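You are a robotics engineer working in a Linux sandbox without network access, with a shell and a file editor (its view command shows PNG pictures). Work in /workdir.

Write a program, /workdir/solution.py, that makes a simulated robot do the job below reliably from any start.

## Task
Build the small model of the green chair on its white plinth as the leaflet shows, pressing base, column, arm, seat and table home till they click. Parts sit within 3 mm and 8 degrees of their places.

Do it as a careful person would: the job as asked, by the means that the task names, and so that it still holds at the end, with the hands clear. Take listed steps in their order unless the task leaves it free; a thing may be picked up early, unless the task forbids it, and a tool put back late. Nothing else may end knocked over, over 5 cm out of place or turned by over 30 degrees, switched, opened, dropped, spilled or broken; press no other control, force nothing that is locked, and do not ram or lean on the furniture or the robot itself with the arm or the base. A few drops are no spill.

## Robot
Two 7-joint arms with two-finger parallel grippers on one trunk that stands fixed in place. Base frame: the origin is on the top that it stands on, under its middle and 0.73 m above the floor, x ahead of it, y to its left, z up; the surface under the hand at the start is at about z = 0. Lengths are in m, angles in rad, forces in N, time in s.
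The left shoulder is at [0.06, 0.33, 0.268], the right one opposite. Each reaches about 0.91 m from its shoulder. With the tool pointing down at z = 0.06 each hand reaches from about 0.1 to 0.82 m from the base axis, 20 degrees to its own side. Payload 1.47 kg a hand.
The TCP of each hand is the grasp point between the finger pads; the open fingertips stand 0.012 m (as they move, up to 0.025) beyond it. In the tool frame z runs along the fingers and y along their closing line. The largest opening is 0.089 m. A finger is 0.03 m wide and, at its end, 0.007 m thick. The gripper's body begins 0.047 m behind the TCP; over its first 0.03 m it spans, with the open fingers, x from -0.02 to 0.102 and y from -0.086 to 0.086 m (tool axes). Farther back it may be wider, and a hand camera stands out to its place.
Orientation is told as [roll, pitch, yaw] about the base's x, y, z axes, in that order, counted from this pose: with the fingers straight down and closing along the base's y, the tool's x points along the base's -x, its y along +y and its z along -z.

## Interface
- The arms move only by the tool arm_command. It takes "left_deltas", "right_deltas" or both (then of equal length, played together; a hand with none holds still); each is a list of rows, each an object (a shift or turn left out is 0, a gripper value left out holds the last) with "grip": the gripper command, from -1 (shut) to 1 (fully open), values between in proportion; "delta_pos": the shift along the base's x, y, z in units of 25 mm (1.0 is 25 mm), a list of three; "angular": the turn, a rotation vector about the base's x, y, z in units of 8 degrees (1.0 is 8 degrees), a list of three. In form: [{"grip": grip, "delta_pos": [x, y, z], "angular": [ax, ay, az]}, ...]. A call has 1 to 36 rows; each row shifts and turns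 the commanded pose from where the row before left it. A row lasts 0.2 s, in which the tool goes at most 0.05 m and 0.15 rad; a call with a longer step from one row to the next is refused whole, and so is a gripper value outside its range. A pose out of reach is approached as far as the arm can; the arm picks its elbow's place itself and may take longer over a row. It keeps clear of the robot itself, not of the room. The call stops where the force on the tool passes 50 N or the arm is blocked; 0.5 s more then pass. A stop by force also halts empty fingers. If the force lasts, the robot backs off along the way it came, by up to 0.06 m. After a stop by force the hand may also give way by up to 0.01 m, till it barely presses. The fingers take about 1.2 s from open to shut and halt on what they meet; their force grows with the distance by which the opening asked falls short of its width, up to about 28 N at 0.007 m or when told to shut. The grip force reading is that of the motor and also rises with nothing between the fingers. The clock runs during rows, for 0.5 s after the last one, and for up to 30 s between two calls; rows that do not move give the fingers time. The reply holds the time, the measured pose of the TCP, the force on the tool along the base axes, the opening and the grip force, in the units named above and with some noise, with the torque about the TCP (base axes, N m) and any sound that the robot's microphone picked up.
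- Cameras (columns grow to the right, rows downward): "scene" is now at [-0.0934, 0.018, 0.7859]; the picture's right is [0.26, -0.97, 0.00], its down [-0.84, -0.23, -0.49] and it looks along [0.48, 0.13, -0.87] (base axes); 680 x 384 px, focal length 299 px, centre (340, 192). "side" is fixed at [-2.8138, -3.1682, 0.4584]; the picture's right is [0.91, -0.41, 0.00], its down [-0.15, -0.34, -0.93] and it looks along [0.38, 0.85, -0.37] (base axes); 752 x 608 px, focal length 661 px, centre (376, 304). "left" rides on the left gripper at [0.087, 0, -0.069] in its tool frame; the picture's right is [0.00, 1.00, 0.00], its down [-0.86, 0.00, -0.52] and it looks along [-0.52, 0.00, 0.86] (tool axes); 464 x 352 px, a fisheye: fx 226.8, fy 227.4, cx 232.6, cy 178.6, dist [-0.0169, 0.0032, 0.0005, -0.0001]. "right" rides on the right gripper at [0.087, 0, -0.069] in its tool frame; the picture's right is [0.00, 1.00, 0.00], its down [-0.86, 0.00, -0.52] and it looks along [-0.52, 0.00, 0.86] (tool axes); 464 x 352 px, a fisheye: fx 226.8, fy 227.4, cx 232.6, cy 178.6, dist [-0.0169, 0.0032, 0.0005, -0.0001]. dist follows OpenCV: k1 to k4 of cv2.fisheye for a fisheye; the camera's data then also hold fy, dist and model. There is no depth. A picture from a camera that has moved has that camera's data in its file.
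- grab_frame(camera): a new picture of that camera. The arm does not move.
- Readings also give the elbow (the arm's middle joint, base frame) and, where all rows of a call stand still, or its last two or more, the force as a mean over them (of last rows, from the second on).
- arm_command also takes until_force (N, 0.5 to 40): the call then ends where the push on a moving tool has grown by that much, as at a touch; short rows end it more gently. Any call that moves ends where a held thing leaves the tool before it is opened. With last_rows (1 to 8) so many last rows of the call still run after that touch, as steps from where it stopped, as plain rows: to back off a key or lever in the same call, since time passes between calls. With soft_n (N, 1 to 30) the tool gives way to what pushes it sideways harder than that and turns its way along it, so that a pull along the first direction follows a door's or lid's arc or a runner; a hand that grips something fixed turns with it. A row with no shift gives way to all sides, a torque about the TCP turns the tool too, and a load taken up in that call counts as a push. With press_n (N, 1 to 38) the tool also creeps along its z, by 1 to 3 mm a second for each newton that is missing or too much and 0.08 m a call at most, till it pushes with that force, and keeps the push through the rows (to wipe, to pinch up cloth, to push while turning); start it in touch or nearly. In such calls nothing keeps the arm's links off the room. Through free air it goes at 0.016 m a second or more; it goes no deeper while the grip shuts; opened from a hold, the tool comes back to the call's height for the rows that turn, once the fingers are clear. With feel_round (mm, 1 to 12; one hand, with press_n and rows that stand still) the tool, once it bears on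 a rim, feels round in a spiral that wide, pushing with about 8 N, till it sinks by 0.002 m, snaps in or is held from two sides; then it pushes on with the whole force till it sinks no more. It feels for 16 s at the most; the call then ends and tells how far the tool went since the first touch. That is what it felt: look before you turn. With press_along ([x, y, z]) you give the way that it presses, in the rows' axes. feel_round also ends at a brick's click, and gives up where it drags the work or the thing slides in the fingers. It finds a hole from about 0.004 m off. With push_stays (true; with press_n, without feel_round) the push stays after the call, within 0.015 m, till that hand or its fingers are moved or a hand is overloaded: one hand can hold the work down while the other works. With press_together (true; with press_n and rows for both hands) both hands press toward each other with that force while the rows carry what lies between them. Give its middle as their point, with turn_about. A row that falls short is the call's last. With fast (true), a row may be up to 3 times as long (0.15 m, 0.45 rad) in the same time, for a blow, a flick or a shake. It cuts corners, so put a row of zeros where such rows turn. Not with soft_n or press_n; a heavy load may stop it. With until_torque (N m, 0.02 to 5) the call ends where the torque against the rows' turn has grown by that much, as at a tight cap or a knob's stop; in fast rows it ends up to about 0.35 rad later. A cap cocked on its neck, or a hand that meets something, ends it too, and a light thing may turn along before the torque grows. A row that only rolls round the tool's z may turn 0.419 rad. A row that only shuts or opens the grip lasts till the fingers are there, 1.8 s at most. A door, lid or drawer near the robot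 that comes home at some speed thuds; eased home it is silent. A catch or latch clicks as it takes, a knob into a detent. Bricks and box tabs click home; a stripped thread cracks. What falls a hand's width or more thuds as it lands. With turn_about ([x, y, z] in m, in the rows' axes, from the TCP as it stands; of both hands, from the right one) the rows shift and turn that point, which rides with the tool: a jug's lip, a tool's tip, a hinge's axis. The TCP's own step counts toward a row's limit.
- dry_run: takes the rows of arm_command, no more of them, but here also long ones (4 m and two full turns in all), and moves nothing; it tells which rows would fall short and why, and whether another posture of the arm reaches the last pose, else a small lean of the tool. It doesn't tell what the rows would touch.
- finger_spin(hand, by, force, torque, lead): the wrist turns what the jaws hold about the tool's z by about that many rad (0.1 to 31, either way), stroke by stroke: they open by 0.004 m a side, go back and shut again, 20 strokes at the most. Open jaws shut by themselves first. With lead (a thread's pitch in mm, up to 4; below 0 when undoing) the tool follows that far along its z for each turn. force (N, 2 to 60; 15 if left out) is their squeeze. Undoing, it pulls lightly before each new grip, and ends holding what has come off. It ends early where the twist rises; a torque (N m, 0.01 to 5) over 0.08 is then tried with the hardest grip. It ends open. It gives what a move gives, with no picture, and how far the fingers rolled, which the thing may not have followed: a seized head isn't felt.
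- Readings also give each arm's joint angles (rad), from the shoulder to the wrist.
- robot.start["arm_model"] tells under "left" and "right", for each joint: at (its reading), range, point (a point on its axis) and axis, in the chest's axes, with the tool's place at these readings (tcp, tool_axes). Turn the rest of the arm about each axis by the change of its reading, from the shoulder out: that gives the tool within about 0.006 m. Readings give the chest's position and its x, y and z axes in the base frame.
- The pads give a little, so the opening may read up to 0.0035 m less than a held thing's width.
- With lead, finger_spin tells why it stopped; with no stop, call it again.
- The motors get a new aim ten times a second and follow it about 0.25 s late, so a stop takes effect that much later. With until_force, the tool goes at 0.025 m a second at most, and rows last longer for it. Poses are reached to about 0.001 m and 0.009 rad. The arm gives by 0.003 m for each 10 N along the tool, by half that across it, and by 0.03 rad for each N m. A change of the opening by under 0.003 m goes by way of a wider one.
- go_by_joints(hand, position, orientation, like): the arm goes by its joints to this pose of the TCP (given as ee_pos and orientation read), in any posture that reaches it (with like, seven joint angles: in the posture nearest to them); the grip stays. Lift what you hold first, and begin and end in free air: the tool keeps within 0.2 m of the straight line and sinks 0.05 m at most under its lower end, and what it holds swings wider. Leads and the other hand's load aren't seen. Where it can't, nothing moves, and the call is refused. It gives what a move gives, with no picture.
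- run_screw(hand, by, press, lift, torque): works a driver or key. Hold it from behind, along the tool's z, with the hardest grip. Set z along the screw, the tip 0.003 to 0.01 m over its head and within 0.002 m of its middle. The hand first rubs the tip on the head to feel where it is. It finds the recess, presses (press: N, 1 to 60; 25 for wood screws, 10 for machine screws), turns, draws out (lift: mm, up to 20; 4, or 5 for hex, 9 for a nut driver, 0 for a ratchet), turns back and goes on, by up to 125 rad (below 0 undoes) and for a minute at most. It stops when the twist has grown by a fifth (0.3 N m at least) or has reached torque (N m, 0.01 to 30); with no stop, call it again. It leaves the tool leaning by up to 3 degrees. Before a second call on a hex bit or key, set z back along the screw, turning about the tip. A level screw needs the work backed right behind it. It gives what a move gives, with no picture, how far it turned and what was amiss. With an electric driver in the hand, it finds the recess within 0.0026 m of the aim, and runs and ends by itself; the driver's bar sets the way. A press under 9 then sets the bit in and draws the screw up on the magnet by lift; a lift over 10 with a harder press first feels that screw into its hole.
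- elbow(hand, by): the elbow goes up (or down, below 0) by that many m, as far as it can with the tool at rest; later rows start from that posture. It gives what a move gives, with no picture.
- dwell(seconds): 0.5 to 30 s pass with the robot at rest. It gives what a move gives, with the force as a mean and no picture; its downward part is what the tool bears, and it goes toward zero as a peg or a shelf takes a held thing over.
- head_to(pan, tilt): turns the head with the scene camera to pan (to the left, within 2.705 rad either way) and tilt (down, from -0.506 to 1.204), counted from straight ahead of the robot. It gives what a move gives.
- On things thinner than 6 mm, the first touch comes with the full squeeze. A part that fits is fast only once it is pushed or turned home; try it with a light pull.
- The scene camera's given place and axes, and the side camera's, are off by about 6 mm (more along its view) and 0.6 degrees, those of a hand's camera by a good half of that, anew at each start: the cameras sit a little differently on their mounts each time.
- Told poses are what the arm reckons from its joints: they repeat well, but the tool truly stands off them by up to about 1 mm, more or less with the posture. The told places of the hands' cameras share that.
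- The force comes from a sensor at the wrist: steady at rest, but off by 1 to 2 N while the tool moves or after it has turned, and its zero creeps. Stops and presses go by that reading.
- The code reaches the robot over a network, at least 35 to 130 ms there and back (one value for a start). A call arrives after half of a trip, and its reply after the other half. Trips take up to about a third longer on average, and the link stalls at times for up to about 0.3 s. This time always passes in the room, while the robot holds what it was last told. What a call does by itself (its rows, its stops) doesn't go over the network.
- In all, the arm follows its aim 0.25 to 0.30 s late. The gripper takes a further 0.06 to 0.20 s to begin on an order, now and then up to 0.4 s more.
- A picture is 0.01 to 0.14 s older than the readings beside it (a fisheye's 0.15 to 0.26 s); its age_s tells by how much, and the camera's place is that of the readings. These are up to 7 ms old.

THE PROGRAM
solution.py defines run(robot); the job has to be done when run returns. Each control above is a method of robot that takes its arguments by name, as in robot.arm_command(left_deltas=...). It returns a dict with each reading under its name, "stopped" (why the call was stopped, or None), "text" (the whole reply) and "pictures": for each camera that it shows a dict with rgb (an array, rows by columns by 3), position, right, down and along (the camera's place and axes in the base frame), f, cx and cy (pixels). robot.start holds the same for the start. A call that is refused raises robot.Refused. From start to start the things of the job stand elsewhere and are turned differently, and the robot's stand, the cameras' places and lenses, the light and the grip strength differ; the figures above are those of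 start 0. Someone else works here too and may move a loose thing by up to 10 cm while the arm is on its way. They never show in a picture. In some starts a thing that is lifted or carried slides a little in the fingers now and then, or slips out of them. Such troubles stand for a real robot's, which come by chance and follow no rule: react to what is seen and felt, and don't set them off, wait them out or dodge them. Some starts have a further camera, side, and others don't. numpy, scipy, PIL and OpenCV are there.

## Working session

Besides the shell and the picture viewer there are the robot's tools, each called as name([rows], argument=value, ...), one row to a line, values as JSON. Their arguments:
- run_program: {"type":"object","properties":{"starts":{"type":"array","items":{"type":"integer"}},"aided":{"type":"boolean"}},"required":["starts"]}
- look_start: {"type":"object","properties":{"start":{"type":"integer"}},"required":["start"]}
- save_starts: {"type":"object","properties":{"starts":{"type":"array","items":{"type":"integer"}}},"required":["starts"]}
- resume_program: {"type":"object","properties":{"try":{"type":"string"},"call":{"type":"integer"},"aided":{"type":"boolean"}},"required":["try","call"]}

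Start 0 reads:
clock: 0.0
left_ee_pos: [0.3687, 0.3866, 0.3229]
left_orientation: [0.0, 0.0, 0.0]
left_contact_force: [0.0, 0.0, 0.0]
left_torque: [0.0, 0.0, 0.0]
left_grip_width: 0.0889
left_grasp_force: 0.1
left_joint angles: [-0.881, -0.67, 0.499, 2.271, 0.302, 1.482, 2.635]
left_elbow: [-0.013, 0.202, 0.5259]
right_ee_pos: [0.4625, 0.0194, 0.2715]
right_orientation: [0.0, 0.0, 0.0]
right_contact_force: [0.0, 0.0, 0.0]
right_torque: [0.0, 0.0, 0.0]
right_grip_width: 0.0889
right_grasp_force: 0.1
right_joint angles: [0.534, 0.194, 0.201, 1.681, -0.04, 1.271, -2.398]
right_elbow: [0.1471, -0.266, 0.5459]
chest position: [0.0001, -0.0001, 0.2679]
chest axes: [[1.0, 0.0, 0.0], [0.0, 1.0, 0.0], [0.0, 0.0, 1.0]]
head pan, tilt: [0.264, 1.056]
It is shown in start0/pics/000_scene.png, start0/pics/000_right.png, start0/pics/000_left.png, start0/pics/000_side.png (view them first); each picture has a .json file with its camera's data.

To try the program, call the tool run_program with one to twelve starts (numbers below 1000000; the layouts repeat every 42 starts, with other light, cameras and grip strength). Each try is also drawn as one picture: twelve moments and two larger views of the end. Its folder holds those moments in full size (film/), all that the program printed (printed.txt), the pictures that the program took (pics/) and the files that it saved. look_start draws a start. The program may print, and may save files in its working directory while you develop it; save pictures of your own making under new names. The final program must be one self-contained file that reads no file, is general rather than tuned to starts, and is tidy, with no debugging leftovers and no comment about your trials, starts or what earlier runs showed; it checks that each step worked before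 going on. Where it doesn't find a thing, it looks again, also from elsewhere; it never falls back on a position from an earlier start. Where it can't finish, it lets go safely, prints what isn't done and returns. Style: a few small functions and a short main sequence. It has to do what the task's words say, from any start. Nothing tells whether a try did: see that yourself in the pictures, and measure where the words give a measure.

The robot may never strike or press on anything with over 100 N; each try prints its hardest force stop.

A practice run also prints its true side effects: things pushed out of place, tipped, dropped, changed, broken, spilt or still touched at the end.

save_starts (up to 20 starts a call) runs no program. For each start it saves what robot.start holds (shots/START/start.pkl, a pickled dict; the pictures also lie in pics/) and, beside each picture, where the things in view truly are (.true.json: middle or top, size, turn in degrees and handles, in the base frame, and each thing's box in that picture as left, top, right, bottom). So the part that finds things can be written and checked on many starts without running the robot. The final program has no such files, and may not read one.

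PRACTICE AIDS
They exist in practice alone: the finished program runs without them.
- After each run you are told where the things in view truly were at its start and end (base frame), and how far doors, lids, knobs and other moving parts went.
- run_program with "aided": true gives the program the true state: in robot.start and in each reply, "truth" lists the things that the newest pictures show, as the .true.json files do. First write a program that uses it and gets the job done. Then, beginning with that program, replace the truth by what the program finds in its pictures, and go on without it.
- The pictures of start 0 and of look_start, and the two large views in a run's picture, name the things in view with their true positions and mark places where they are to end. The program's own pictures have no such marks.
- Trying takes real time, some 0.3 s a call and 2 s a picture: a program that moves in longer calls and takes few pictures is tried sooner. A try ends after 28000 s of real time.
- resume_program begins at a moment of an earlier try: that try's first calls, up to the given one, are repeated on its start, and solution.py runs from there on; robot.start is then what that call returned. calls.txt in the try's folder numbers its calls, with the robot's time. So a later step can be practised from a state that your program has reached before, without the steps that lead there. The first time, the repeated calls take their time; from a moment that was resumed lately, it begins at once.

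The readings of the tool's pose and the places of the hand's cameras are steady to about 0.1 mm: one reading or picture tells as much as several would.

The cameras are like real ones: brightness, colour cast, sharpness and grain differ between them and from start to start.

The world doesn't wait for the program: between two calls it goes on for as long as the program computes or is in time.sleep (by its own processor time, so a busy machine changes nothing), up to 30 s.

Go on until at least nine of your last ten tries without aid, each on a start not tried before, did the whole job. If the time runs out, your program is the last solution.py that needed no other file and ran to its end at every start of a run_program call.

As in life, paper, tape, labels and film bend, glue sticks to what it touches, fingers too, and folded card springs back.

```bash
cd /workdir; ls -laR . | head -50; for f in start0/pics/*.json; do echo $f; cat $f; echo; done; nproc; free -g; python3 -V
```

```text
.:
total 16
drwxr-xr-x  4 agent agent 4096 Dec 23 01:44 .
drwxr-xr-x 22 root  root  4096 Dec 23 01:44 ..
drwxr-xr-x  2 agent agent 4096 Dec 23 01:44 pics
drwxr-xr-x  3 agent agent 4096 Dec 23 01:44 start0

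./pics:
total 8
drwxr-xr-x 2 agent agent 4096 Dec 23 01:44 .
drwxr-xr-x 4 agent agent 4096 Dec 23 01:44 ..

./start0:
total 12
drwxr-xr-x 3 agent agent 4096 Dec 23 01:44 .
drwxr-xr-x 4 agent agent 4096 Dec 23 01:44 ..
drwxr-xr-x 2 agent agent 4096 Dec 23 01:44 pics

./start0/pics:
total 1512
drwxr-xr-x 2 agent agent   4096 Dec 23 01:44 .
drwxr-xr-x 3 agent agent   4096 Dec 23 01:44 ..
-rw-r--r-- 1 agent agent    270 Jan  1  1970 000_left.json
-rw-r--r-- 1 agent agent 223057 Jan  1  1970 000_left.png
-rw-r--r-- 1 agent agent    271 Jan  1  1970 000_right.json
-rw-r--r-- 1 agent agent 227282 Jan  1  1970 000_right.png
-rw-r--r-- 1 agent agent    198 Jan  1  1970 000_scene.json
-rw-r--r-- 1 agent agent 358544 Jan  1  1970 000_scene.png
-rw-r--r-- 1 agent agent    199 Jan  1  1970 000_side.json
-rw-r--r-- 1 agent agent 707675 Jan  1  1970 000_side.png
start0/pics/000_left.json
{"position": [0.2816, 0.3874, 0.3921], "right": [-0.0, 1.0, 0.0003], "down": [0.8556, -0.0001, 0.5178], "along": [0.5178, 0.0002, -0.8556], "f": 226.8, "cx": 232.6, "cy": 178.6, "fy": 227.4, "dist": [-0.0169, 0.0032, 0.0005, -0.0001], "model": "fisheye", "age_s": 0.198}
start0/pics/000_right.json
{"position": [0.3758, 0.0195, 0.3403], "right": [0.0005, 1.0, -0.0], "down": [0.8558, -0.0004, 0.5173], "along": [0.5173, -0.0003, -0.8558], "f": 226.8, "cx": 232.6, "cy": 178.6, "fy": 227.4, "dist": [-0.0169, 0.0032, 0.0005, -0.0001], "model": "fisheye", "age_s": 0.194}
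start0/pics/000_scene.json
{"position": [-0.0934, 0.018, 0.7859], "right": [0.2611, -0.9653, 0.0], "down": [-0.8403, -0.2272, -0.4922], "along": [0.4752, 0.1285, -0.8705], "f": 298.9, "cx": 340.0, "cy": 192.0, "age_s": 0.039}
start0/pics/000_side.json
{"position": [-2.8138, -3.1682, 0.4584], "right": [0.9116, -0.411, 0.0], "down": [-0.1535, -0.3404, -0.9277], "along": [0.3813, 0.8457, -0.3734], "f": 661.2, "cx": 376.0, "cy": 304.0, "age_s": 0.047}
2
               total        used        free      shared  buff/cache   available
Mem:               3           0           3           0           0           3
Swap:              0           0           0
Python 3.13.15
```

View /workdir/start0/pics/000_scene.png

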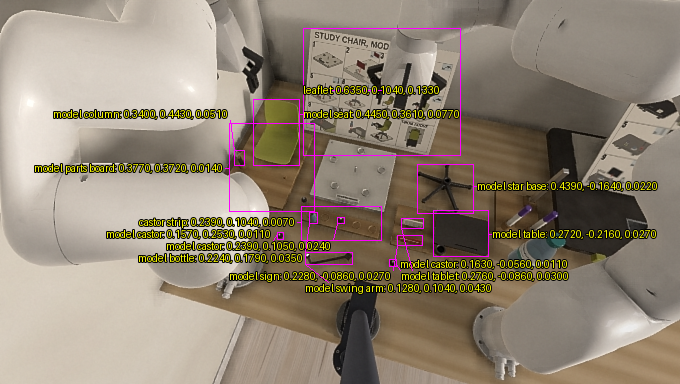

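View /workdir/start0/pics/000_right.png

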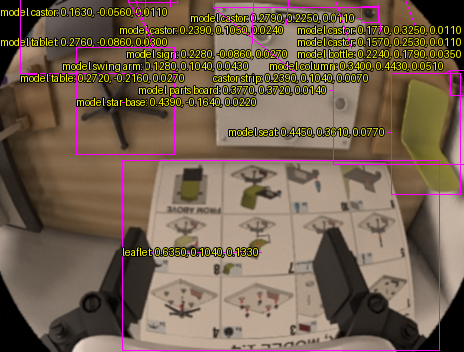

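View /workdir/start0/pics/000_left.png

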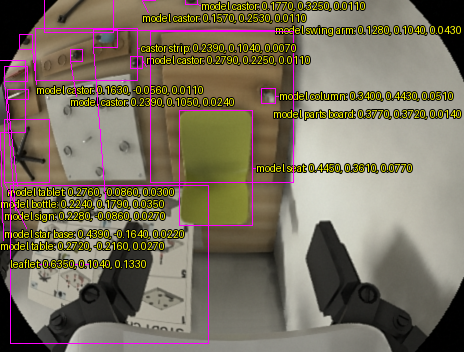

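View /workdir/start0/pics/000_side.png

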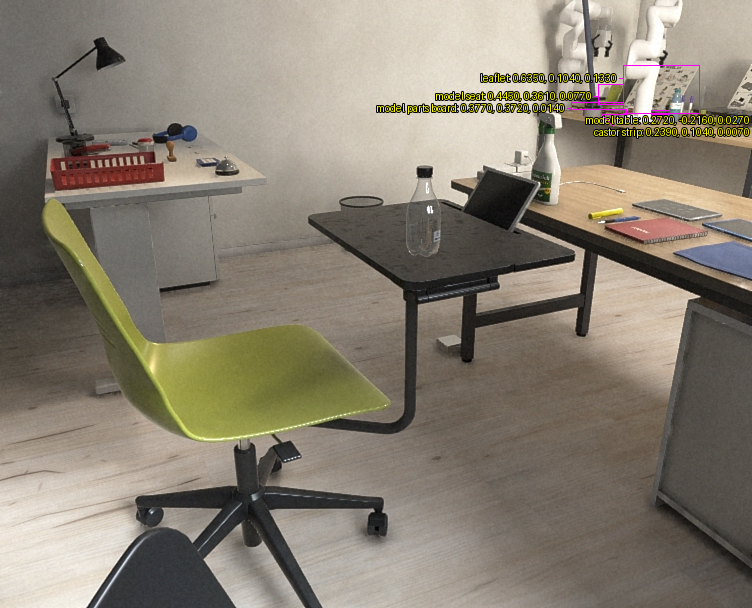

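save_starts(starts=[0,1,2,3,4,5,6,7,8,9,10,11,12,13,14,15,16,17,18,19])

```text
shots/0: start.pkl, pics/000_scene.true.json, pics/000_right.true.json, pics/000_left.true.json, pics/000_side.true.json
shots/1: start.pkl, pics/000_scene.true.json, pics/000_right.true.json, pics/000_left.true.json, pics/000_side.true.json
shots/2: start.pkl, pics/000_scene.true.json, pics/000_right.true.json, pics/000_left.true.json, pics/000_side.true.json
shots/3: start.pkl, pics/000_scene.true.json, pics/000_right.true.json, pics/000_left.true.json, pics/000_side.true.json
shots/4: start.pkl, pics/000_scene.true.json, pics/000_right.true.json, pics/000_left.true.json, pics/000_side.true.json
shots/5: start.pkl, pics/000_scene.true.json, pics/000_right.true.json, pics/000_left.true.json, pics/000_side.true.json
shots/6: start.pkl, pics/000_scene.true.json, pics/000_right.true.json, pics/000_left.true.json, pics/000_side.true.json
shots/7: start.pkl, pics/000_scene.true.json, pics/000_right.true.json, pics/000_left.true.json, pics/000_side.true.json
shots/8: start.pkl, pics/000_scene.true.json, pics/000_right.true.json, pics/000_left.true.json, pics/000_side.true.json
shots/9: start.pkl, pics/000_scene.true.json, pics/000_right.true.json, pics/000_left.true.json, pics/000_side.true.json
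shots/10: start.pkl, pics/000_scene.true.json, pics/000_right.true.json, pics/000_left.true.json, pics/000_side.true.json
shots/11: start.pkl, pics/000_scene.true.json, pics/000_right.true.json, pics/000_left.true.json, pics/000_side.true.json
shots/12: start.pkl, pics/000_scene.true.json, pics/000_right.true.json, pics/000_left.true.json, pics/000_side.true.json
shots/13: start.pkl, pics/000_scene.true.json, pics/000_right.true.json, pics/000_left.true.json, pics/000_side.true.json
shots/14: start.pkl, pics/000_scene.true.json, pics/000_right.true.json, pics/000_left.true.json, pics/000_side.true.json
shots/15: start.pkl, pics/000_scene.true.json, pics/000_right.true.json, pics/000_left.true.json, pics/000_side.true.json
shots/16: start.pkl, pics/000_scene.true.json, pics/000_right.true.json, pics/000_left.true.json, pics/000_side.true.json
shots/17: start.pkl, pics/000_scene.true.json, pics/000_right.true.json, pics/000_left.true.json, pics/000_side.true.json
shots/18: start.pkl, pics/000_scene.true.json, pics/000_right.true.json, pics/000_left.true.json, pics/000_side.true.json
shots/19: start.pkl, pics/000_scene.true.json, pics/000_right.true.json, pics/000_left.true.json, pics/000_side.true.json
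```

look_start(start=1)

```text
clock: 0.0
left_ee_pos: [0.4361, 0.3304, 0.3138]
left_orientation: [-0.002, -0.002, 0.001]
left_contact_force: [0.0, 0.0, 0.0]
left_torque: [0.0, 0.0, 0.0]
left_grip_width: 0.0888
left_grasp_force: 0.2
left_joint angles: [-0.941, -0.513, 0.742, 2.131, 0.344, 1.412, 2.82]
left_elbow: [0.024, 0.2199, 0.542]
right_ee_pos: [0.3805, -0.092, 0.2893]
right_orientation: [0.0, 0.0, 0.0]
right_contact_force: [0.0, 0.0, 0.0]
right_torque: [0.0, 0.0, 0.0]
right_grip_width: 0.0888
right_grasp_force: 0.0
right_joint angles: [0.85, -0.272, -0.188, 2.142, -0.052, 1.269, -2.457]
right_elbow: [0.0481, -0.358, 0.5639]
chest position: [-0.0001, 0.0, 0.2681]
chest axes: [[1.0, 0.0004, 0.0], [-0.0004, 1.0, 0.0], [0.0, 0.0, 1.0]]
pictures: runs/002_start1/pics/000_scene.png, runs/002_start1/pics/000_right.png, runs/002_start1/pics/000_left.png, runs/002_start1/pics/000_side.png
```

```bash
cd /workdir; ls -R shots/0; python3 -c "
import json
for c in ['scene','right','left','side']:
    d=json.load(open(f'shots/0/pics/000_{c}.true.json'))
    print(c)
    for x in (d if isinstance(d,list) else d.items()): print('  ',x)
import pickle
s=pickle.load(open('shots/0/start.pkl','rb'))
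for k,v in s.items():
    if k!='pictures': print(k,':',v)
print({k:{a:b for a,b in v.items() if a!='rgb'} for k,v in s['pictures'].items()})
"
```

```text
shots/0:
pics
start.pkl

shots/0/pics:
000_left.json
000_left.png
000_left.true.json
000_right.json
000_right.png
000_right.true.json
000_scene.json
000_scene.png
000_scene.true.json
000_side.json
000_side.png
000_side.true.json
scene
   ('time_s', 0.0)
   ('things', [{'name': 'model castor', 'centre': [0.177, 0.325, 0.011], 'size': [0.016, 0.016, 0.022], 'yaw': -102.0, 'tilt': 0, 'foot_top_z': [0.0, 0.022]}, {'name': 'model castor', 'centre': [0.279, 0.225, 0.011], 'size': [0.016, 0.016, 0.022], 'yaw': 33.0, 'tilt': 0, 'foot_top_z': [0.0, 0.022]}, {'name': 'model castor', 'centre': [0.163, -0.056, 0.011], 'size': [0.016, 0.016, 0.022], 'yaw': -21.0, 'tilt': 0, 'foot_top_z': [0.0, 0.022], 'box': [389, 259, 396, 266]}, {'name': 'model castor', 'centre': [0.239, 0.105, 0.024], 'size': [0.016, 0.016, 0.022], 'yaw': 111.0, 'tilt': 4, 'foot_top_z': [0.012, 0.035], 'box': [337, 217, 344, 223]}, {'name': 'model castor', 'centre': [0.157, 0.253, 0.011], 'size': [0.016, 0.016, 0.022], 'yaw': -165.0, 'tilt': 0, 'foot_top_z': [0.0, 0.022], 'box': [277, 232, 283, 239]}, {'name': 'model tablet', 'centre': [0.276, -0.086, 0.03], 'size': [0.053, 0.004, 0.035], 'yaw': -90.0, 'tilt': 0, 'foot_top_z': [0.012, 0.047], 'box': [401, 218, 423, 228]}, {'name': 'model bottle', 'centre': [0.224, 0.179, 0.035], 'size': [0.018, 0.018, 0.045], 'yaw': -9.0, 'tilt': 0, 'foot_top_z': [0.012, 0.057], 'box': [309, 212, 317, 223]}, {'name': 'model sign', 'centre': [0.228, -0.086, 0.027], 'size': [0.06, 0.004, 0.03], 'yaw': -90.0, 'tilt': 0, 'foot_top_z': [0.012, 0.042], 'box': [397, 235, 422, 245]}, {'name': 'model star base', 'centre': [0.439, -0.164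, 0.022], 'size': [0.164, 0.157, 0.044], 'yaw': -93.0, 'tilt': 0, 'foot_top_z': [0.0, 0.044], 'box': [417, 164, 473, 213]}, {'name': 'model column', 'centre': [0.34, 0.443, 0.051], 'size': [0.014, 0.014, 0.079], 'yaw': -91.0, 'tilt': 0, 'foot_top_z': [0.012, 0.091], 'box': [234, 150, 244, 165]}, {'name': 'model swing arm', 'centre': [0.128, 0.104, 0.043], 'size': [0.074, 0.094, 0.089], 'yaw': -117.0, 'tilt': 2, 'foot_top_z': [-0.003, 0.09], 'box': [305, 252, 352, 264]}, {'name': 'model seat', 'centre': [0.445, 0.361, 0.077], 'size': [0.118, 0.151, 0.119], 'yaw': -91.0, 'tilt': 0, 'foot_top_z': [0.018, 0.136], 'box': [253, 99, 299, 165]}, {'name': 'model table', 'centre': [0.272, -0.216, 0.027], 'size': [0.137, 0.127, 0.016], 'yaw': -90.0, 'tilt': 0, 'foot_top_z': [0.019, 0.035], 'box': [433, 210, 488, 256]}, {'name': 'leaflet', 'centre': [0.635, 0.104, 0.133], 'size': [0.42, 0.193, 0.265], 'yaw': -90.0, 'tilt': 0, 'foot_top_z': [0.0, 0.265], 'box': [303, 28, 460, 155]}, {'name': 'model parts board', 'centre': [0.377, 0.372, 0.014], 'size': [0.2, 0.285, 0.028], 'yaw': -91.0, 'tilt': 0, 'foot_top_z': [0.0, 0.028], 'box': [229, 123, 314, 211]}, {'name': 'castor strip', 'centre': [0.239, 0.104, 0.007], 'size': [0.22, 0.044, 0.014], 'yaw': -90.0, 'tilt': 0, 'foot_top_z': [0.0, 0.015], 'box': [301, 206, 381, 240]}])
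right
   ('time_s', 0.0)
   ('things', [{'name': 'model castor', 'centre': [0.177, 0.325, 0.011], 'size': [0.016, 0.016, 0.022], 'yaw': -102.0, 'tilt': 0, 'foot_top_z': [0.0, 0.022], 'box': [402, -31, 426, -9]}, {'name': 'model castor', 'centre': [0.279, 0.225, 0.011], 'size': [0.016, 0.016, 0.022], 'yaw': 33.0, 'tilt': 0, 'foot_top_z': [0.0, 0.022], 'box': [361, 6, 378, 22]}, {'name': 'model castor', 'centre': [0.163, -0.056, 0.011], 'size': [0.016, 0.016, 0.022], 'yaw': -21.0, 'tilt': 0, 'foot_top_z': [0.0, 0.022], 'box': [172, -73, 188, -62]}, {'name': 'model castor', 'centre': [0.239, 0.105, 0.024], 'size': [0.016, 0.016, 0.022], 'yaw': 111.0, 'tilt': 4, 'foot_top_z': [0.012, 0.035], 'box': [290, -36, 307, -23]}, {'name': 'model castor', 'centre': [0.157, 0.253, 0.011], 'size': [0.016, 0.016, 0.022], 'yaw': -165.0, 'tilt': 0, 'foot_top_z': [0.0, 0.022], 'box': [373, -48, 390, -36]}, {'name': 'model tablet', 'centre': [0.276, -0.086, 0.03], 'size': [0.053, 0.004, 0.035], 'yaw': -90.0, 'tilt': 0, 'foot_top_z': [0.012, 0.047], 'box': [128, -16, 177, 2]}, {'name': 'model bottle', 'centre': [0.224, 0.179, 0.035], 'size': [0.018, 0.018, 0.045], 'yaw': -9.0, 'tilt': 0, 'foot_top_z': [0.012, 0.057], 'box': [331, -45, 371, -12]}, {'name': 'model sign', 'centre': [0.228, -0.086, 0.027], 'size': [0.06, 0.004, 0.03], 'yaw': -90.0, 'tilt': 0, 'foot_top_z': [0.012, 0.042], 'box': [126, -45, 181, -25]}, {'name': 'model star base', 'centre': [0.439, -0.164, 0.022], 'size': [0.164, 0.157, 0.044], 'yaw': -93.0, 'tilt': 0, 'foot_top_z': [0.0, 0.044], 'box': [76, 47, 174, 154]}, {'name': 'model column', 'centre': [0.34, 0.443, 0.051], 'size': [0.014, 0.014, 0.079], 'yaw': -91.0, 'tilt': 0, 'foot_top_z': [0.012, 0.091], 'box': [450, 70, 477, 95]}, {'name': 'model swing arm', 'centre': [0.128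, 0.104, 0.043], 'size': [0.074, 0.094, 0.089], 'yaw': -117.0, 'tilt': 2, 'foot_top_z': [-0.003, 0.09], 'box': [255, -75, 270, -69]}, {'name': 'model seat', 'centre': [0.445, 0.361, 0.077], 'size': [0.118, 0.151, 0.119], 'yaw': -91.0, 'tilt': 0, 'foot_top_z': [0.018, 0.136], 'box': [391, 73, 460, 194]}, {'name': 'model table', 'centre': [0.272, -0.216, 0.027], 'size': [0.137, 0.127, 0.016], 'yaw': -90.0, 'tilt': 0, 'foot_top_z': [0.019, 0.035], 'box': [20, -46, 145, 73]}, {'name': 'leaflet', 'centre': [0.635, 0.104, 0.133], 'size': [0.42, 0.193, 0.265], 'yaw': -90.0, 'tilt': 0, 'foot_top_z': [0.0, 0.265], 'box': [122, 160, 439, 350]}, {'name': 'model parts board', 'centre': [0.377, 0.372, 0.014], 'size': [0.2, 0.285, 0.028], 'yaw': -91.0, 'tilt': 0, 'foot_top_z': [0.0, 0.028], 'box': [333, -24, 486, 164]}, {'name': 'castor strip', 'centre': [0.239, 0.104, 0.007], 'size': [0.22, 0.044, 0.014], 'yaw': -90.0, 'tilt': 0, 'foot_top_z': [0.0, 0.015], 'box': [213, -45, 377, 7]}])
left
   ('time_s', 0.0)
   ('things', [{'name': 'model castor', 'centre': [0.177, 0.325, 0.011], 'size': [0.016, 0.016, 0.022], 'yaw': -102.0, 'tilt': 0, 'foot_top_z': [0.0, 0.022], 'box': [185, -6, 197, 4]}, {'name': 'model castor', 'centre': [0.279, 0.225, 0.011], 'size': [0.016, 0.016, 0.022], 'yaw': 33.0, 'tilt': 0, 'foot_top_z': [0.0, 0.022], 'box': [130, 56, 142, 68]}, {'name': 'model castor', 'centre': [0.163, -0.056, 0.011], 'size': [0.016, 0.016, 0.022], 'yaw': -21.0, 'tilt': 0, 'foot_top_z': [0.0, 0.022], 'box': [19, 34, 32, 49]}, {'name': 'model castor', 'centre': [0.239, 0.105, 0.024], 'size': [0.016, 0.016, 0.022], 'yaw': 111.0, 'tilt': 4, 'foot_top_z': [0.012, 0.035], 'box': [70, 49, 82, 61]}, {'name': 'model castor', 'centre': [0.157, 0.253, 0.011], 'size': [0.016, 0.016, 0.022], 'yaw':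 -165.0, 'tilt': 0, 'foot_top_z': [0.0, 0.022], 'box': [142, -12, 155, 0]}, {'name': 'model tablet', 'centre': [0.276, -0.086, 0.03], 'size': [0.053, 0.004, 0.035], 'yaw': -90.0, 'tilt': 0, 'foot_top_z': [0.012, 0.047], 'box': [7, 89, 28, 99]}, {'name': 'model bottle', 'centre': [0.224, 0.179, 0.035], 'size': [0.018, 0.018, 0.045], 'yaw': -9.0, 'tilt': 0, 'foot_top_z': [0.012, 0.057], 'box': [93, 29, 117, 47]}, {'name': 'model sign', 'centre': [0.228, -0.086, 0.027], 'size': [0.06, 0.004, 0.03], 'yaw': -90.0, 'tilt': 0, 'foot_top_z': [0.012, 0.042], 'box': [4, 66, 27, 81]}, {'name': 'model star base', 'centre': [0.439, -0.164, 0.022], 'size': [0.164, 0.157, 0.044], 'yaw': -93.0, 'tilt': 0, 'foot_top_z': [0.0, 0.044], 'box': [4, 119, 49, 182]}, {'name': 'model column', 'centre': [0.34, 0.443, 0.051], 'size': [0.014, 0.014, 0.079], 'yaw': -91.0, 'tilt': 0, 'foot_top_z': [0.012, 0.091], 'box': [261, 88, 275, 103]}, {'name': 'model swing arm', 'centre': [0.128, 0.104, 0.043], 'size': [0.074, 0.094, 0.089], 'yaw': -117.0, 'tilt': 2, 'foot_top_z': [-0.003, 0.09], 'box': [44, -43, 113, 32]}, {'name': 'model seat', 'centre': [0.445, 0.361, 0.077], 'size': [0.118, 0.151, 0.119], 'yaw': -91.0, 'tilt': 0, 'foot_top_z': [0.018, 0.136], 'box': [179, 110, 252, 225]}, {'name': 'model table', 'centre': [0.272, -0.216, 0.027], 'size': [0.137, 0.127, 0.016], 'yaw': -90.0, 'tilt': 0, 'foot_top_z': [0.019, 0.035], 'box': [-18, 60, 25, 132]}, {'name': 'leaflet', 'centre': [0.635, 0.104, 0.133], 'size': [0.42, 0.193, 0.265], 'yaw': -90.0, 'tilt': 0, 'foot_top_z': [0.0, 0.265], 'box': [10, 185, 208, 343]}, {'name': 'model parts board', 'centre': [0.377, 0.372, 0.014], 'size': [0.2, 0.285, 0.028], 'yaw': -91.0, 'tilt': 0, 'foot_top_z': [0.0, 0.028], 'box': [150, 31, 293, 182]}, {'name': 'castor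 strip', 'centre': [0.239, 0.104, 0.007], 'size': [0.22, 0.044, 0.014], 'yaw': -90.0, 'tilt': 0, 'foot_top_z': [0.0, 0.015], 'box': [35, 28, 137, 80]}])
side
   ('time_s', 0.0)
   ('things', [{'name': 'model castor', 'centre': [0.177, 0.325, 0.011], 'size': [0.016, 0.016, 0.022], 'yaw': -102.0, 'tilt': 0, 'foot_top_z': [0.0, 0.022]}, {'name': 'model castor', 'centre': [0.279, 0.225, 0.011], 'size': [0.016, 0.016, 0.022], 'yaw': 33.0, 'tilt': 0, 'foot_top_z': [0.0, 0.022]}, {'name': 'model castor', 'centre': [0.163, -0.056, 0.011], 'size': [0.016, 0.016, 0.022], 'yaw': -21.0, 'tilt': 0, 'foot_top_z': [0.0, 0.022]}, {'name': 'model castor', 'centre': [0.239, 0.105, 0.024], 'size': [0.016, 0.016, 0.022], 'yaw': 111.0, 'tilt': 4, 'foot_top_z': [0.012, 0.035]}, {'name': 'model castor', 'centre': [0.157, 0.253, 0.011], 'size': [0.016, 0.016, 0.022], 'yaw': -165.0, 'tilt': 0, 'foot_top_z': [0.0, 0.022]}, {'name': 'model tablet', 'centre': [0.276, -0.086, 0.03], 'size': [0.053, 0.004, 0.035], 'yaw': -90.0, 'tilt': 0, 'foot_top_z': [0.012, 0.047]}, {'name': 'model bottle', 'centre': [0.224, 0.179, 0.035], 'size': [0.018, 0.018, 0.045], 'yaw': -9.0, 'tilt': 0, 'foot_top_z': [0.012, 0.057]}, {'name': 'model sign', 'centre': [0.228, -0.086, 0.027], 'size': [0.06, 0.004, 0.03], 'yaw': -90.0, 'tilt': 0, 'foot_top_z': [0.012, 0.042]}, {'name': 'model star base', 'centre': [0.439, -0.164, 0.022], 'size': [0.164, 0.157, 0.044], 'yaw': -93.0, 'tilt': 0, 'foot_top_z': [0.0, 0.044]}, {'name': 'model column', 'centre': [0.34, 0.443, 0.051], 'size': [0.014, 0.014, 0.079], 'yaw': -91.0, 'tilt': 0, 'foot_top_z': [0.012, 0.091]}, {'name': 'model swing arm', 'centre': [0.128, 0.104, 0.043], 'size': [0.074, 0.094, 0.089], 'yaw': -117.0, 'tilt': 2, 'foot_top_z': [-0.003, 0.09]}, {'name': 'model seat',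 'centre': [0.445, 0.361, 0.077], 'size': [0.118, 0.151, 0.119], 'yaw': -91.0, 'tilt': 0, 'foot_top_z': [0.018, 0.136], 'box': [598, 84, 623, 104]}, {'name': 'model table', 'centre': [0.272, -0.216, 0.027], 'size': [0.137, 0.127, 0.016], 'yaw': -90.0, 'tilt': 0, 'foot_top_z': [0.019, 0.035], 'box': [651, 110, 669, 114]}, {'name': 'leaflet', 'centre': [0.635, 0.104, 0.133], 'size': [0.42, 0.193, 0.265], 'yaw': -90.0, 'tilt': 0, 'foot_top_z': [0.0, 0.265], 'box': [623, 65, 699, 113]}, {'name': 'model parts board', 'centre': [0.377, 0.372, 0.014], 'size': [0.2, 0.285, 0.028], 'yaw': -91.0, 'tilt': 0, 'foot_top_z': [0.0, 0.028], 'box': [571, 102, 623, 109]}, {'name': 'castor strip', 'centre': [0.239, 0.104, 0.007], 'size': [0.22, 0.044, 0.014], 'yaw': -90.0, 'tilt': 0, 'foot_top_z': [0.0, 0.015], 'box': [601, 109, 626, 114]}])
stopped : None
text : clock: 0.0
left_ee_pos: [0.3687, 0.3866, 0.3229]
left_orientation: [0.0, 0.0, 0.0]
left_contact_force: [0.0, 0.0, 0.0]
left_torque: [0.0, 0.0, 0.0]
left_grip_width: 0.0889
left_grasp_force: 0.1
left_joint angles: [-0.881, -0.67, 0.499, 2.271, 0.302, 1.482, 2.635]
left_elbow: [-0.013, 0.202, 0.5259]
right_ee_pos: [0.4625, 0.0194, 0.2715]
right_orientation: [0.0, 0.0, 0.0]
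right_contact_force: [0.0, 0.0, 0.0]
right_torque: [0.0, 0.0, 0.0]
right_grip_width: 0.0889
right_grasp_force: 0.1
right_joint angles: [0.534, 0.194, 0.201, 1.681, -0.04, 1.271, -2.398]
right_elbow: [0.1471, -0.266, 0.5459]
chest position: [0.0001, -0.0001, 0.2679]
chest axes: [[1.0, 0.0, 0.0], [0.0, 1.0, 0.0], [0.0, 0.0, 1.0]]
head pan, tilt: [0.264, 1.056]
clock : 0.0
left_ee_pos : [0.3687, 0.3866, 0.3229]
left_orientation : [0.0, 0.0, 0.0]
left_contact_force : [0.0, 0.0, 0.0]
left_torque : [0.0, 0.0, 0.0]
left_grip_width : 0.0889
left_grasp_force : 0.1
left_joint angles : [-0.881, -0.67, 0.499, 2.271, 0.302, 1.482, 2.635]
left_elbow : [-0.013, 0.202, 0.5259]
right_ee_pos : [0.4625, 0.0194, 0.2715]
right_orientation : [0.0, 0.0, 0.0]
right_contact_force : [0.0, 0.0, 0.0]
right_torque : [0.0, 0.0, 0.0]
right_grip_width : 0.0889
right_grasp_force : 0.1
right_joint angles : [0.534, 0.194, 0.201, 1.681, -0.04, 1.271, -2.398]
right_elbow : [0.1471, -0.266, 0.5459]
chest position : [0.0001, -0.0001, 0.2679]
chest axes : [[1.0, 0.0, 0.0], [0.0, 1.0, 0.0], [0.0, 0.0, 1.0]]
head pan, tilt : [0.264, 1.056]
arm_model : {'left': {'at': [-0.88122, -0.66951, 0.49829, 2.2712, 0.30247, 1.48196, 2.63615], 'range': [[-3.05433, 3.05433], [-2.02458, 2.05949], [-3.05433, 3.05433], [-0.05236, 3.15905], [-3.05433, 3.05433], [-1.65806, 3.10669], [-3.05433, 3.05433]], 'point': [[0.06, 0.33, 0.0], [0.06, 0.33, 0.0], [-0.0557, 0.1897, 0.2298], [-0.0133, 0.2016, 0.2584], [0.3021, 0.3498, 0.3017], [0.3021, 0.3498, 0.3017], [0.3686, 0.3866, 0.2047]], 'axis': [[0.0, 0.0, -1.0], [-0.7715, 0.6362, 0.0], [0.3948, 0.4788, -0.7841], [-0.4392, 0.848, 0.2966], [-0.8715, -0.4824, 0.0887], [-0.4843, 0.8749, -0.0001], [-0.0001, 0.0, 1.0]], 'slides': [False, False, False, False, False, False, False], 'tcp': [0.3686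, 0.3866, 0.0549], 'tool_axes': [[-1.0, -0.0001, -0.0001], [-0.0001, 1.0, 0.0], [0.0001, 0.0, -1.0]]}, 'right': {'at': [0.53477, 0.19426, 0.20036, 1.68093, -0.03997, 1.27112, -2.39791], 'range': [[-3.05433, 3.05433], [-2.02458, 2.05949], [-3.05433, 3.05433], [-0.05236, 3.15905], [-3.05433, 3.05433], [-1.65806, 3.10669], [-3.05433, 3.05433]], 'point': [[0.06, -0.33, 0.0], [0.06, -0.33, 0.0], [0.1087, -0.3012, 0.2875], [0.1468, -0.2665, 0.2776], [0.4066, -0.0318, 0.2503], [0.4066, -0.0318, 0.2503], [0.4625, 0.0196, 0.1532]], 'axis': [[0.0, 0.0, 1.0], [-0.5097, 0.8603, 0.0], [0.1661, 0.0984, 0.9812], [-0.6675, 0.7436, 0.0384], [0.7032, 0.6466, -0.2958], [-0.6768, 0.7362, 0.0002], [-0.0006, -0.0003, -1.0]], 'slides': [False, False, False, False, False, False, False], 'tcp': [0.4624, 0.0196, 0.0034], 'tool_axes': [[-1.0, 0.0003, 0.0006], [0.0003, 1.0, -0.0003], [-0.0006, -0.0003, -1.0]]}}
{'scene': {'position': array([-0.0934,  0.018 ,  0.7859]), 'right': array([ 0.2611, -0.9653,  0.    ]), 'down': array([-0.8403, -0.2272, -0.4922]), 'along': array([ 0.4752,  0.1285, -0.8705]), 'f': 298.9, 'cx': 340.0, 'cy': 192.0, 'age_s': 0.039}, 'right': {'position': array([0.3758, 0.0195, 0.3403]), 'right': array([ 5.e-04,  1.e+00, -0.e+00]), 'down': array([ 8.558e-01, -4.000e-04,  5.173e-01]), 'along': array([ 5.173e-01, -3.000e-04, -8.558e-01]), 'f': 226.8, 'cx': 232.6, 'cy': 178.6, 'fy': 227.4, 'dist': array([-0.0169,  0.0032,  0.0005, -0.0001]), 'model': 'fisheye', 'age_s': 0.194}, 'left': {'position': array([0.2816, 0.3874, 0.3921]), 'right': array([-0.e+00,  1.e+00,  3.e-04]), 'down': array([ 8.556e-01, -1.000e-04,  5.178e-01]), 'along': array([ 5.178e-01,  2.000e-04, -8.556e-01]), 'f': 226.8, 'cx': 232.6, 'cy': 178.6, 'fy': 227.4, 'dist': array([-0.0169,  0.0032,  0.0005, -0.0001]),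 'model': 'fisheye', 'age_s': 0.198}, 'side': {'position': array([-2.8138, -3.1682,  0.4584]), 'right': array([ 0.9116, -0.411 ,  0.    ]), 'down': array([-0.1535, -0.3404, -0.9277]), 'along': array([ 0.3813,  0.8457, -0.3734]), 'f': 661.2, 'cx': 376.0, 'cy': 304.0, 'age_s': 0.047}}
```

View /workdir/runs/002_start1/pics/000_scene.png

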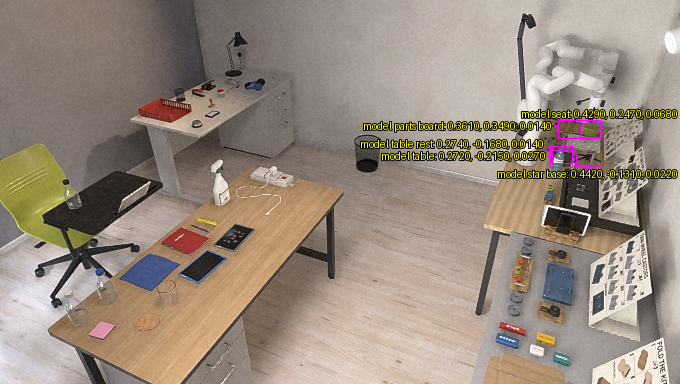

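save_starts(starts=[20,21,22,23,24,25,26,27,28,29,30,31,32,33,34,35,36,37,38,39])

```text
shots/20: start.pkl, pics/000_scene.true.json, pics/000_right.true.json, pics/000_left.true.json, pics/000_side.true.json
shots/21: start.pkl, pics/000_scene.true.json, pics/000_right.true.json, pics/000_left.true.json, pics/000_side.true.json
shots/22: start.pkl, pics/000_scene.true.json, pics/000_right.true.json, pics/000_left.true.json, pics/000_side.true.json
shots/23: start.pkl, pics/000_scene.true.json, pics/000_right.true.json, pics/000_left.true.json, pics/000_side.true.json
shots/24: start.pkl, pics/000_scene.true.json, pics/000_right.true.json, pics/000_left.true.json, pics/000_side.true.json
shots/25: start.pkl, pics/000_scene.true.json, pics/000_right.true.json, pics/000_left.true.json, pics/000_side.true.json
shots/26: start.pkl, pics/000_scene.true.json, pics/000_right.true.json, pics/000_left.true.json, pics/000_side.true.json
shots/27: start.pkl, pics/000_scene.true.json, pics/000_right.true.json, pics/000_left.true.json, pics/000_side.true.json
shots/28: start.pkl, pics/000_scene.true.json, pics/000_right.true.json, pics/000_left.true.json, pics/000_side.true.json
shots/29: start.pkl, pics/000_scene.true.json, pics/000_right.true.json, pics/000_left.true.json, pics/000_side.true.json
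shots/30: start.pkl, pics/000_scene.true.json, pics/000_right.true.json, pics/000_left.true.json, pics/000_side.true.json
shots/31: start.pkl, pics/000_scene.true.json, pics/000_right.true.json, pics/000_left.true.json, pics/000_side.true.json
shots/32: start.pkl, pics/000_scene.true.json, pics/000_right.true.json, pics/000_left.true.json, pics/000_side.true.json
shots/33: start.pkl, pics/000_scene.true.json, pics/000_right.true.json, pics/000_left.true.json, pics/000_side.true.json
shots/34: start.pkl, pics/000_scene.true.json, pics/000_right.true.json, pics/000_left.true.json, pics/000_side.true.json
shots/35: start.pkl, pics/000_scene.true.json, pics/000_right.true.json, pics/000_left.true.json, pics/000_side.true.json
shots/36: start.pkl, pics/000_scene.true.json, pics/000_right.true.json, pics/000_left.true.json, pics/000_side.true.json
shots/37: start.pkl, pics/000_scene.true.json, pics/000_right.true.json, pics/000_left.true.json, pics/000_side.true.json
shots/38: start.pkl, pics/000_scene.true.json, pics/000_right.true.json, pics/000_left.true.json, pics/000_side.true.json
shots/39: start.pkl, pics/000_scene.true.json, pics/000_right.true.json, pics/000_left.true.json, pics/000_side.true.json
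```

```bash
cd /workdir; mkdir -p tmp; cat > tools_sheet.py <<'E'
import sys
from PIL import Image, ImageDraw
def sheet(files, out, cols, w=None, labels=None):
    ims=[Image.open(f).convert('RGB') if isinstance(f,str) else f for f in files]
    if w: ims=[i.resize((w,int(i.height*w/i.width)),Image.LANCZOS) for i in ims]
    W=max(i.width for i in ims);H=max(i.height for i in ims)
    rows=(len(ims)+cols-1)//cols
    S=Image.new('RGB',(W*cols,H*rows))
    d=ImageDraw.Draw(S)
    for k,i in enumerate(ims):
        S.paste(i,((k%cols)*W,(k//cols)*H))
        d.text(((k%cols)*W+3,(k//cols)*H+3),str(labels[k]) if labels else str(k),fill=(255,255,0))
    S.save(out)
E
python3 -c "
from tools_sheet import *
import pickle
sheet([f'shots/{i}/pics/000_scene.png' for i in range(20)],'tmp/s.png',4,450)
for i in range(20):
    s=pickle.load(open(f'shots/{i}/start.pkl','rb'))
    print(i,s.get('head pan, tilt'),s['left_ee_pos'],s['right_ee_pos'],s['chest position'],s['pictures']['scene']['position'],s['pictures']['scene']['f'],s['pictures']['left']['f'],s['pictures']['left']['rgb'].shape, s['pictures']['left'].get('model'))
"
```

```text
0 [0.264, 1.056] [0.3687, 0.3866, 0.3229] [0.4625, 0.0194, 0.2715] [0.0001, -0.0001, 0.2679] [-0.0934  0.018   0.7859] 298.9 226.8 (352, 464, 3) fisheye
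1 None [0.4361, 0.3304, 0.3138] [0.3805, -0.092, 0.2893] [-0.0001, 0.0, 0.2681] [ 0.1195 -3.35    1.5752] 465.2 226.8 (352, 464, 3) fisheye
2 [0.257, 1.087] [0.3959, 0.4493, 0.3554] [0.4629, 0.0132, 0.2824] [-0.0002, 0.0001, 0.268] [-0.0955  0.0169  0.7837] 246.3 226.8 (352, 464, 3) fisheye
3 [0.333, 1.016] [0.404, 0.4973, 0.2832] [0.3895, 0.0384, 0.2871] [0.0, 0.0, 0.268] [-0.0923  0.0234  0.7887] 245.5 226.8 (352, 464, 3) fisheye
4 None [0.2719, 0.3741, 0.2819] [0.3892, 0.0439, 0.3172] [-0.0003, -0.0002, 0.2681] [ 0.0927 -2.989   1.3629] 396.7 226.8 (352, 464, 3) fisheye
5 [0.298, 1.075] [0.3685, 0.3851, 0.3611] [0.462, -0.0196, 0.3145] [-0.0, 0.0, 0.2679] [-0.0954  0.0198  0.7846] 254.8 226.8 (352, 464, 3) fisheye
6 None [0.3661, 0.4909, 0.2596] [0.4619, 0.0267, 0.2566] [-0.0, 0.0002, 0.268] [ 0.3672 -2.9509  0.9947] 406.5 226.8 (352, 464, 3) fisheye
7 [0.274, 1.044] [0.3851, 0.2563, 0.3358] [0.4784, -0.1201, 0.2552] [0.0, -0.0001, 0.268] [-0.0927  0.0189  0.7868] 318.2 226.8 (352, 464, 3) fisheye
8 [0.304, 1.033] [0.3534, 0.4006, 0.3294] [0.4634, -0.0125, 0.3145] [0.0001, 0.0001, 0.2681] [-0.0927  0.0211  0.7874] 270.3 226.8 (352, 464, 3) fisheye
9 None [0.0683, 0.7304, 0.3112] [0.3887, 0.048, 0.3584] [0.0001, -0.0, 0.2678] [0.4081 0.7022 1.6111] 215.0 226.8 (352, 464, 3) fisheye
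10 None [0.4374, 0.3994, 0.2524] [0.5764, -0.032, 0.253] [-0.0002, 0.0001, 0.2679] [ 0.5768 -2.5339  1.5119] 381.3 226.8 (352, 464, 3) fisheye
11 [-0.045, 1.101] [0.4084, 0.3439, 0.3509] [0.4625, -0.0103, 0.3146] [-0.0002, 0.0001, 0.2679] [-0.0944 -0.003   0.7827] 231.8 226.8 (352, 464, 3) fisheye
12 [0.08, 1.058] [0.3393, 0.3149, 0.3539] [0.3879, -0.0536, 0.3118] [0.0001, 0.0, 0.268] [-0.0914  0.0055  0.7858] 240.5 226.8 (352, 464, 3) fisheye
13 None [0.3996, 0.4314, 0.3539] [0.4633, 0.0044, 0.2553] [-0.0001, 0.0001, 0.2678] [ 0.1392 -4.0416  1.3073] 526.5 226.8 (352, 464, 3) fisheye
14 [0.234, 1.082] [0.3455, 0.3085, 0.3371] [0.4619, -0.0225, 0.3299] [0.0, 0.0, 0.268] [-0.0948  0.0156  0.784 ] 247.0 226.8 (352, 464, 3) fisheye
15 [0.164, 1.056] [0.3947, 0.2414, 0.2774] [0.4209, -0.1924, 0.2705] [0.0001, -0.0, 0.268] [-0.0919  0.0113  0.7859] 259.6 226.8 (352, 464, 3) fisheye
16 [0.197, 1.072] [0.4372, 0.3046, 0.3331] [0.3849, -0.0704, 0.3093] [0.0001, -0.0, 0.2681] [-0.0935  0.0133  0.7849] 234.2 226.8 (352, 464, 3) fisheye
17 [0.173, 1.086] [0.355, 0.1651, 0.3548] [0.4198, -0.1948, 0.2722] [0.0002, -0.0, 0.268] [-0.0941  0.0115  0.7839] 229.5 226.8 (352, 464, 3) fisheye
18 None [0.3175, 0.3937, 0.3535] [0.3884, 0.0564, 0.3538] [-0.0, -0.0, 0.2681] [ 0.1094 -3.4765  1.4865] 458.6 226.8 (352, 464, 3) fisheye
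19 None [0.2536, 0.3868, 0.3096] [0.4618, 0.0307, 0.3263] [-0.0, -0.0, 0.268] [-1.5507 -3.1735  0.9019] 351.3 226.8 (352, 464, 3) fisheye
```

View /workdir/tmp/s.png

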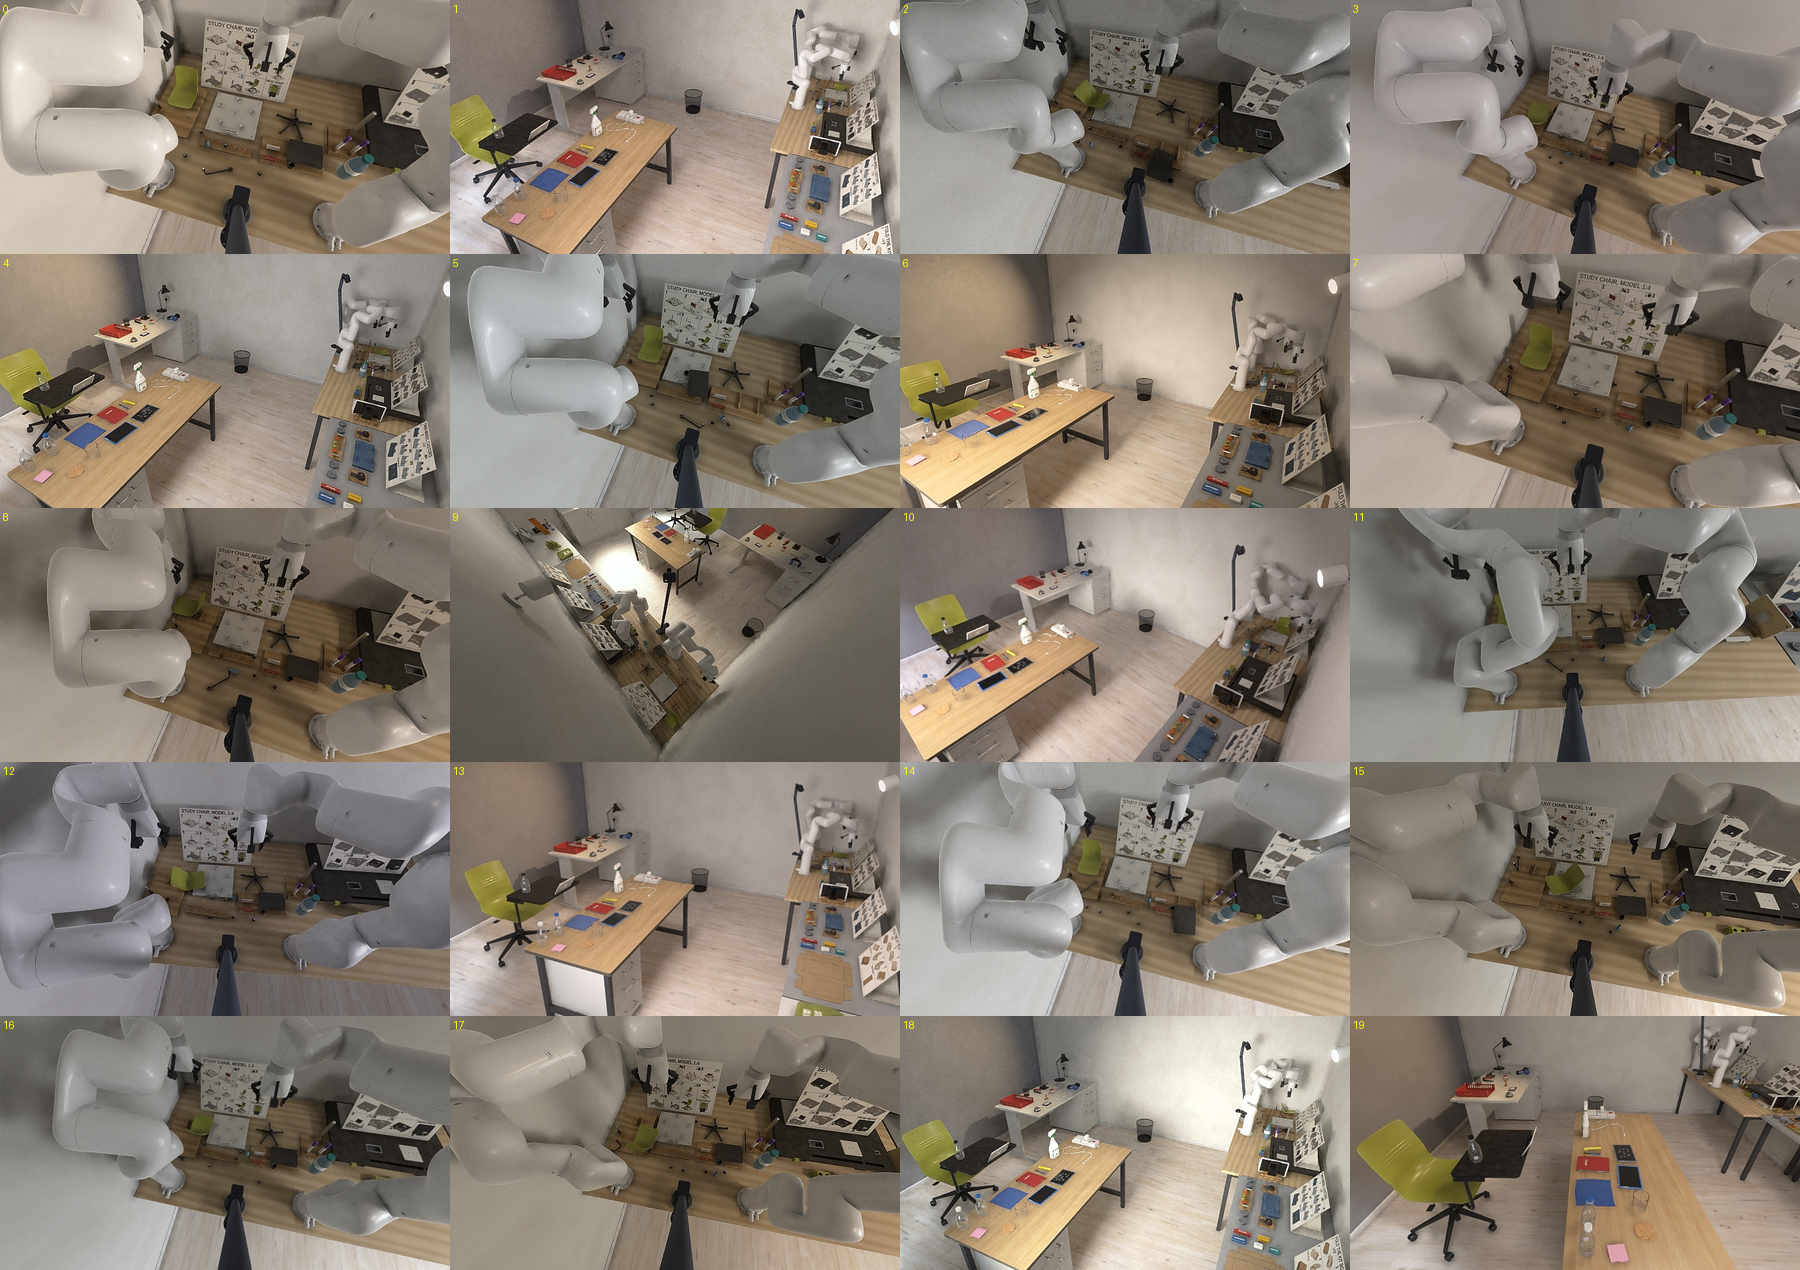

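save_starts(starts=[40,41,42,43,44,45,51])

```text
shots/40: start.pkl, pics/000_scene.true.json, pics/000_right.true.json, pics/000_left.true.json, pics/000_side.true.json
shots/41: start.pkl, pics/000_scene.true.json, pics/000_right.true.json, pics/000_left.true.json, pics/000_side.true.json
shots/42: start.pkl, pics/000_scene.true.json, pics/000_right.true.json, pics/000_left.true.json, pics/000_side.true.json
shots/43: start.pkl, pics/000_scene.true.json, pics/000_right.true.json, pics/000_left.true.json, pics/000_side.true.json
shots/44: start.pkl, pics/000_scene.true.json, pics/000_right.true.json, pics/000_left.true.json, pics/000_side.true.json
shots/45: start.pkl, pics/000_scene.true.json, pics/000_right.true.json, pics/000_left.true.json, pics/000_side.true.json
shots/51: start.pkl, pics/000_scene.true.json, pics/000_right.true.json, pics/000_left.true.json, pics/000_side.true.json
```

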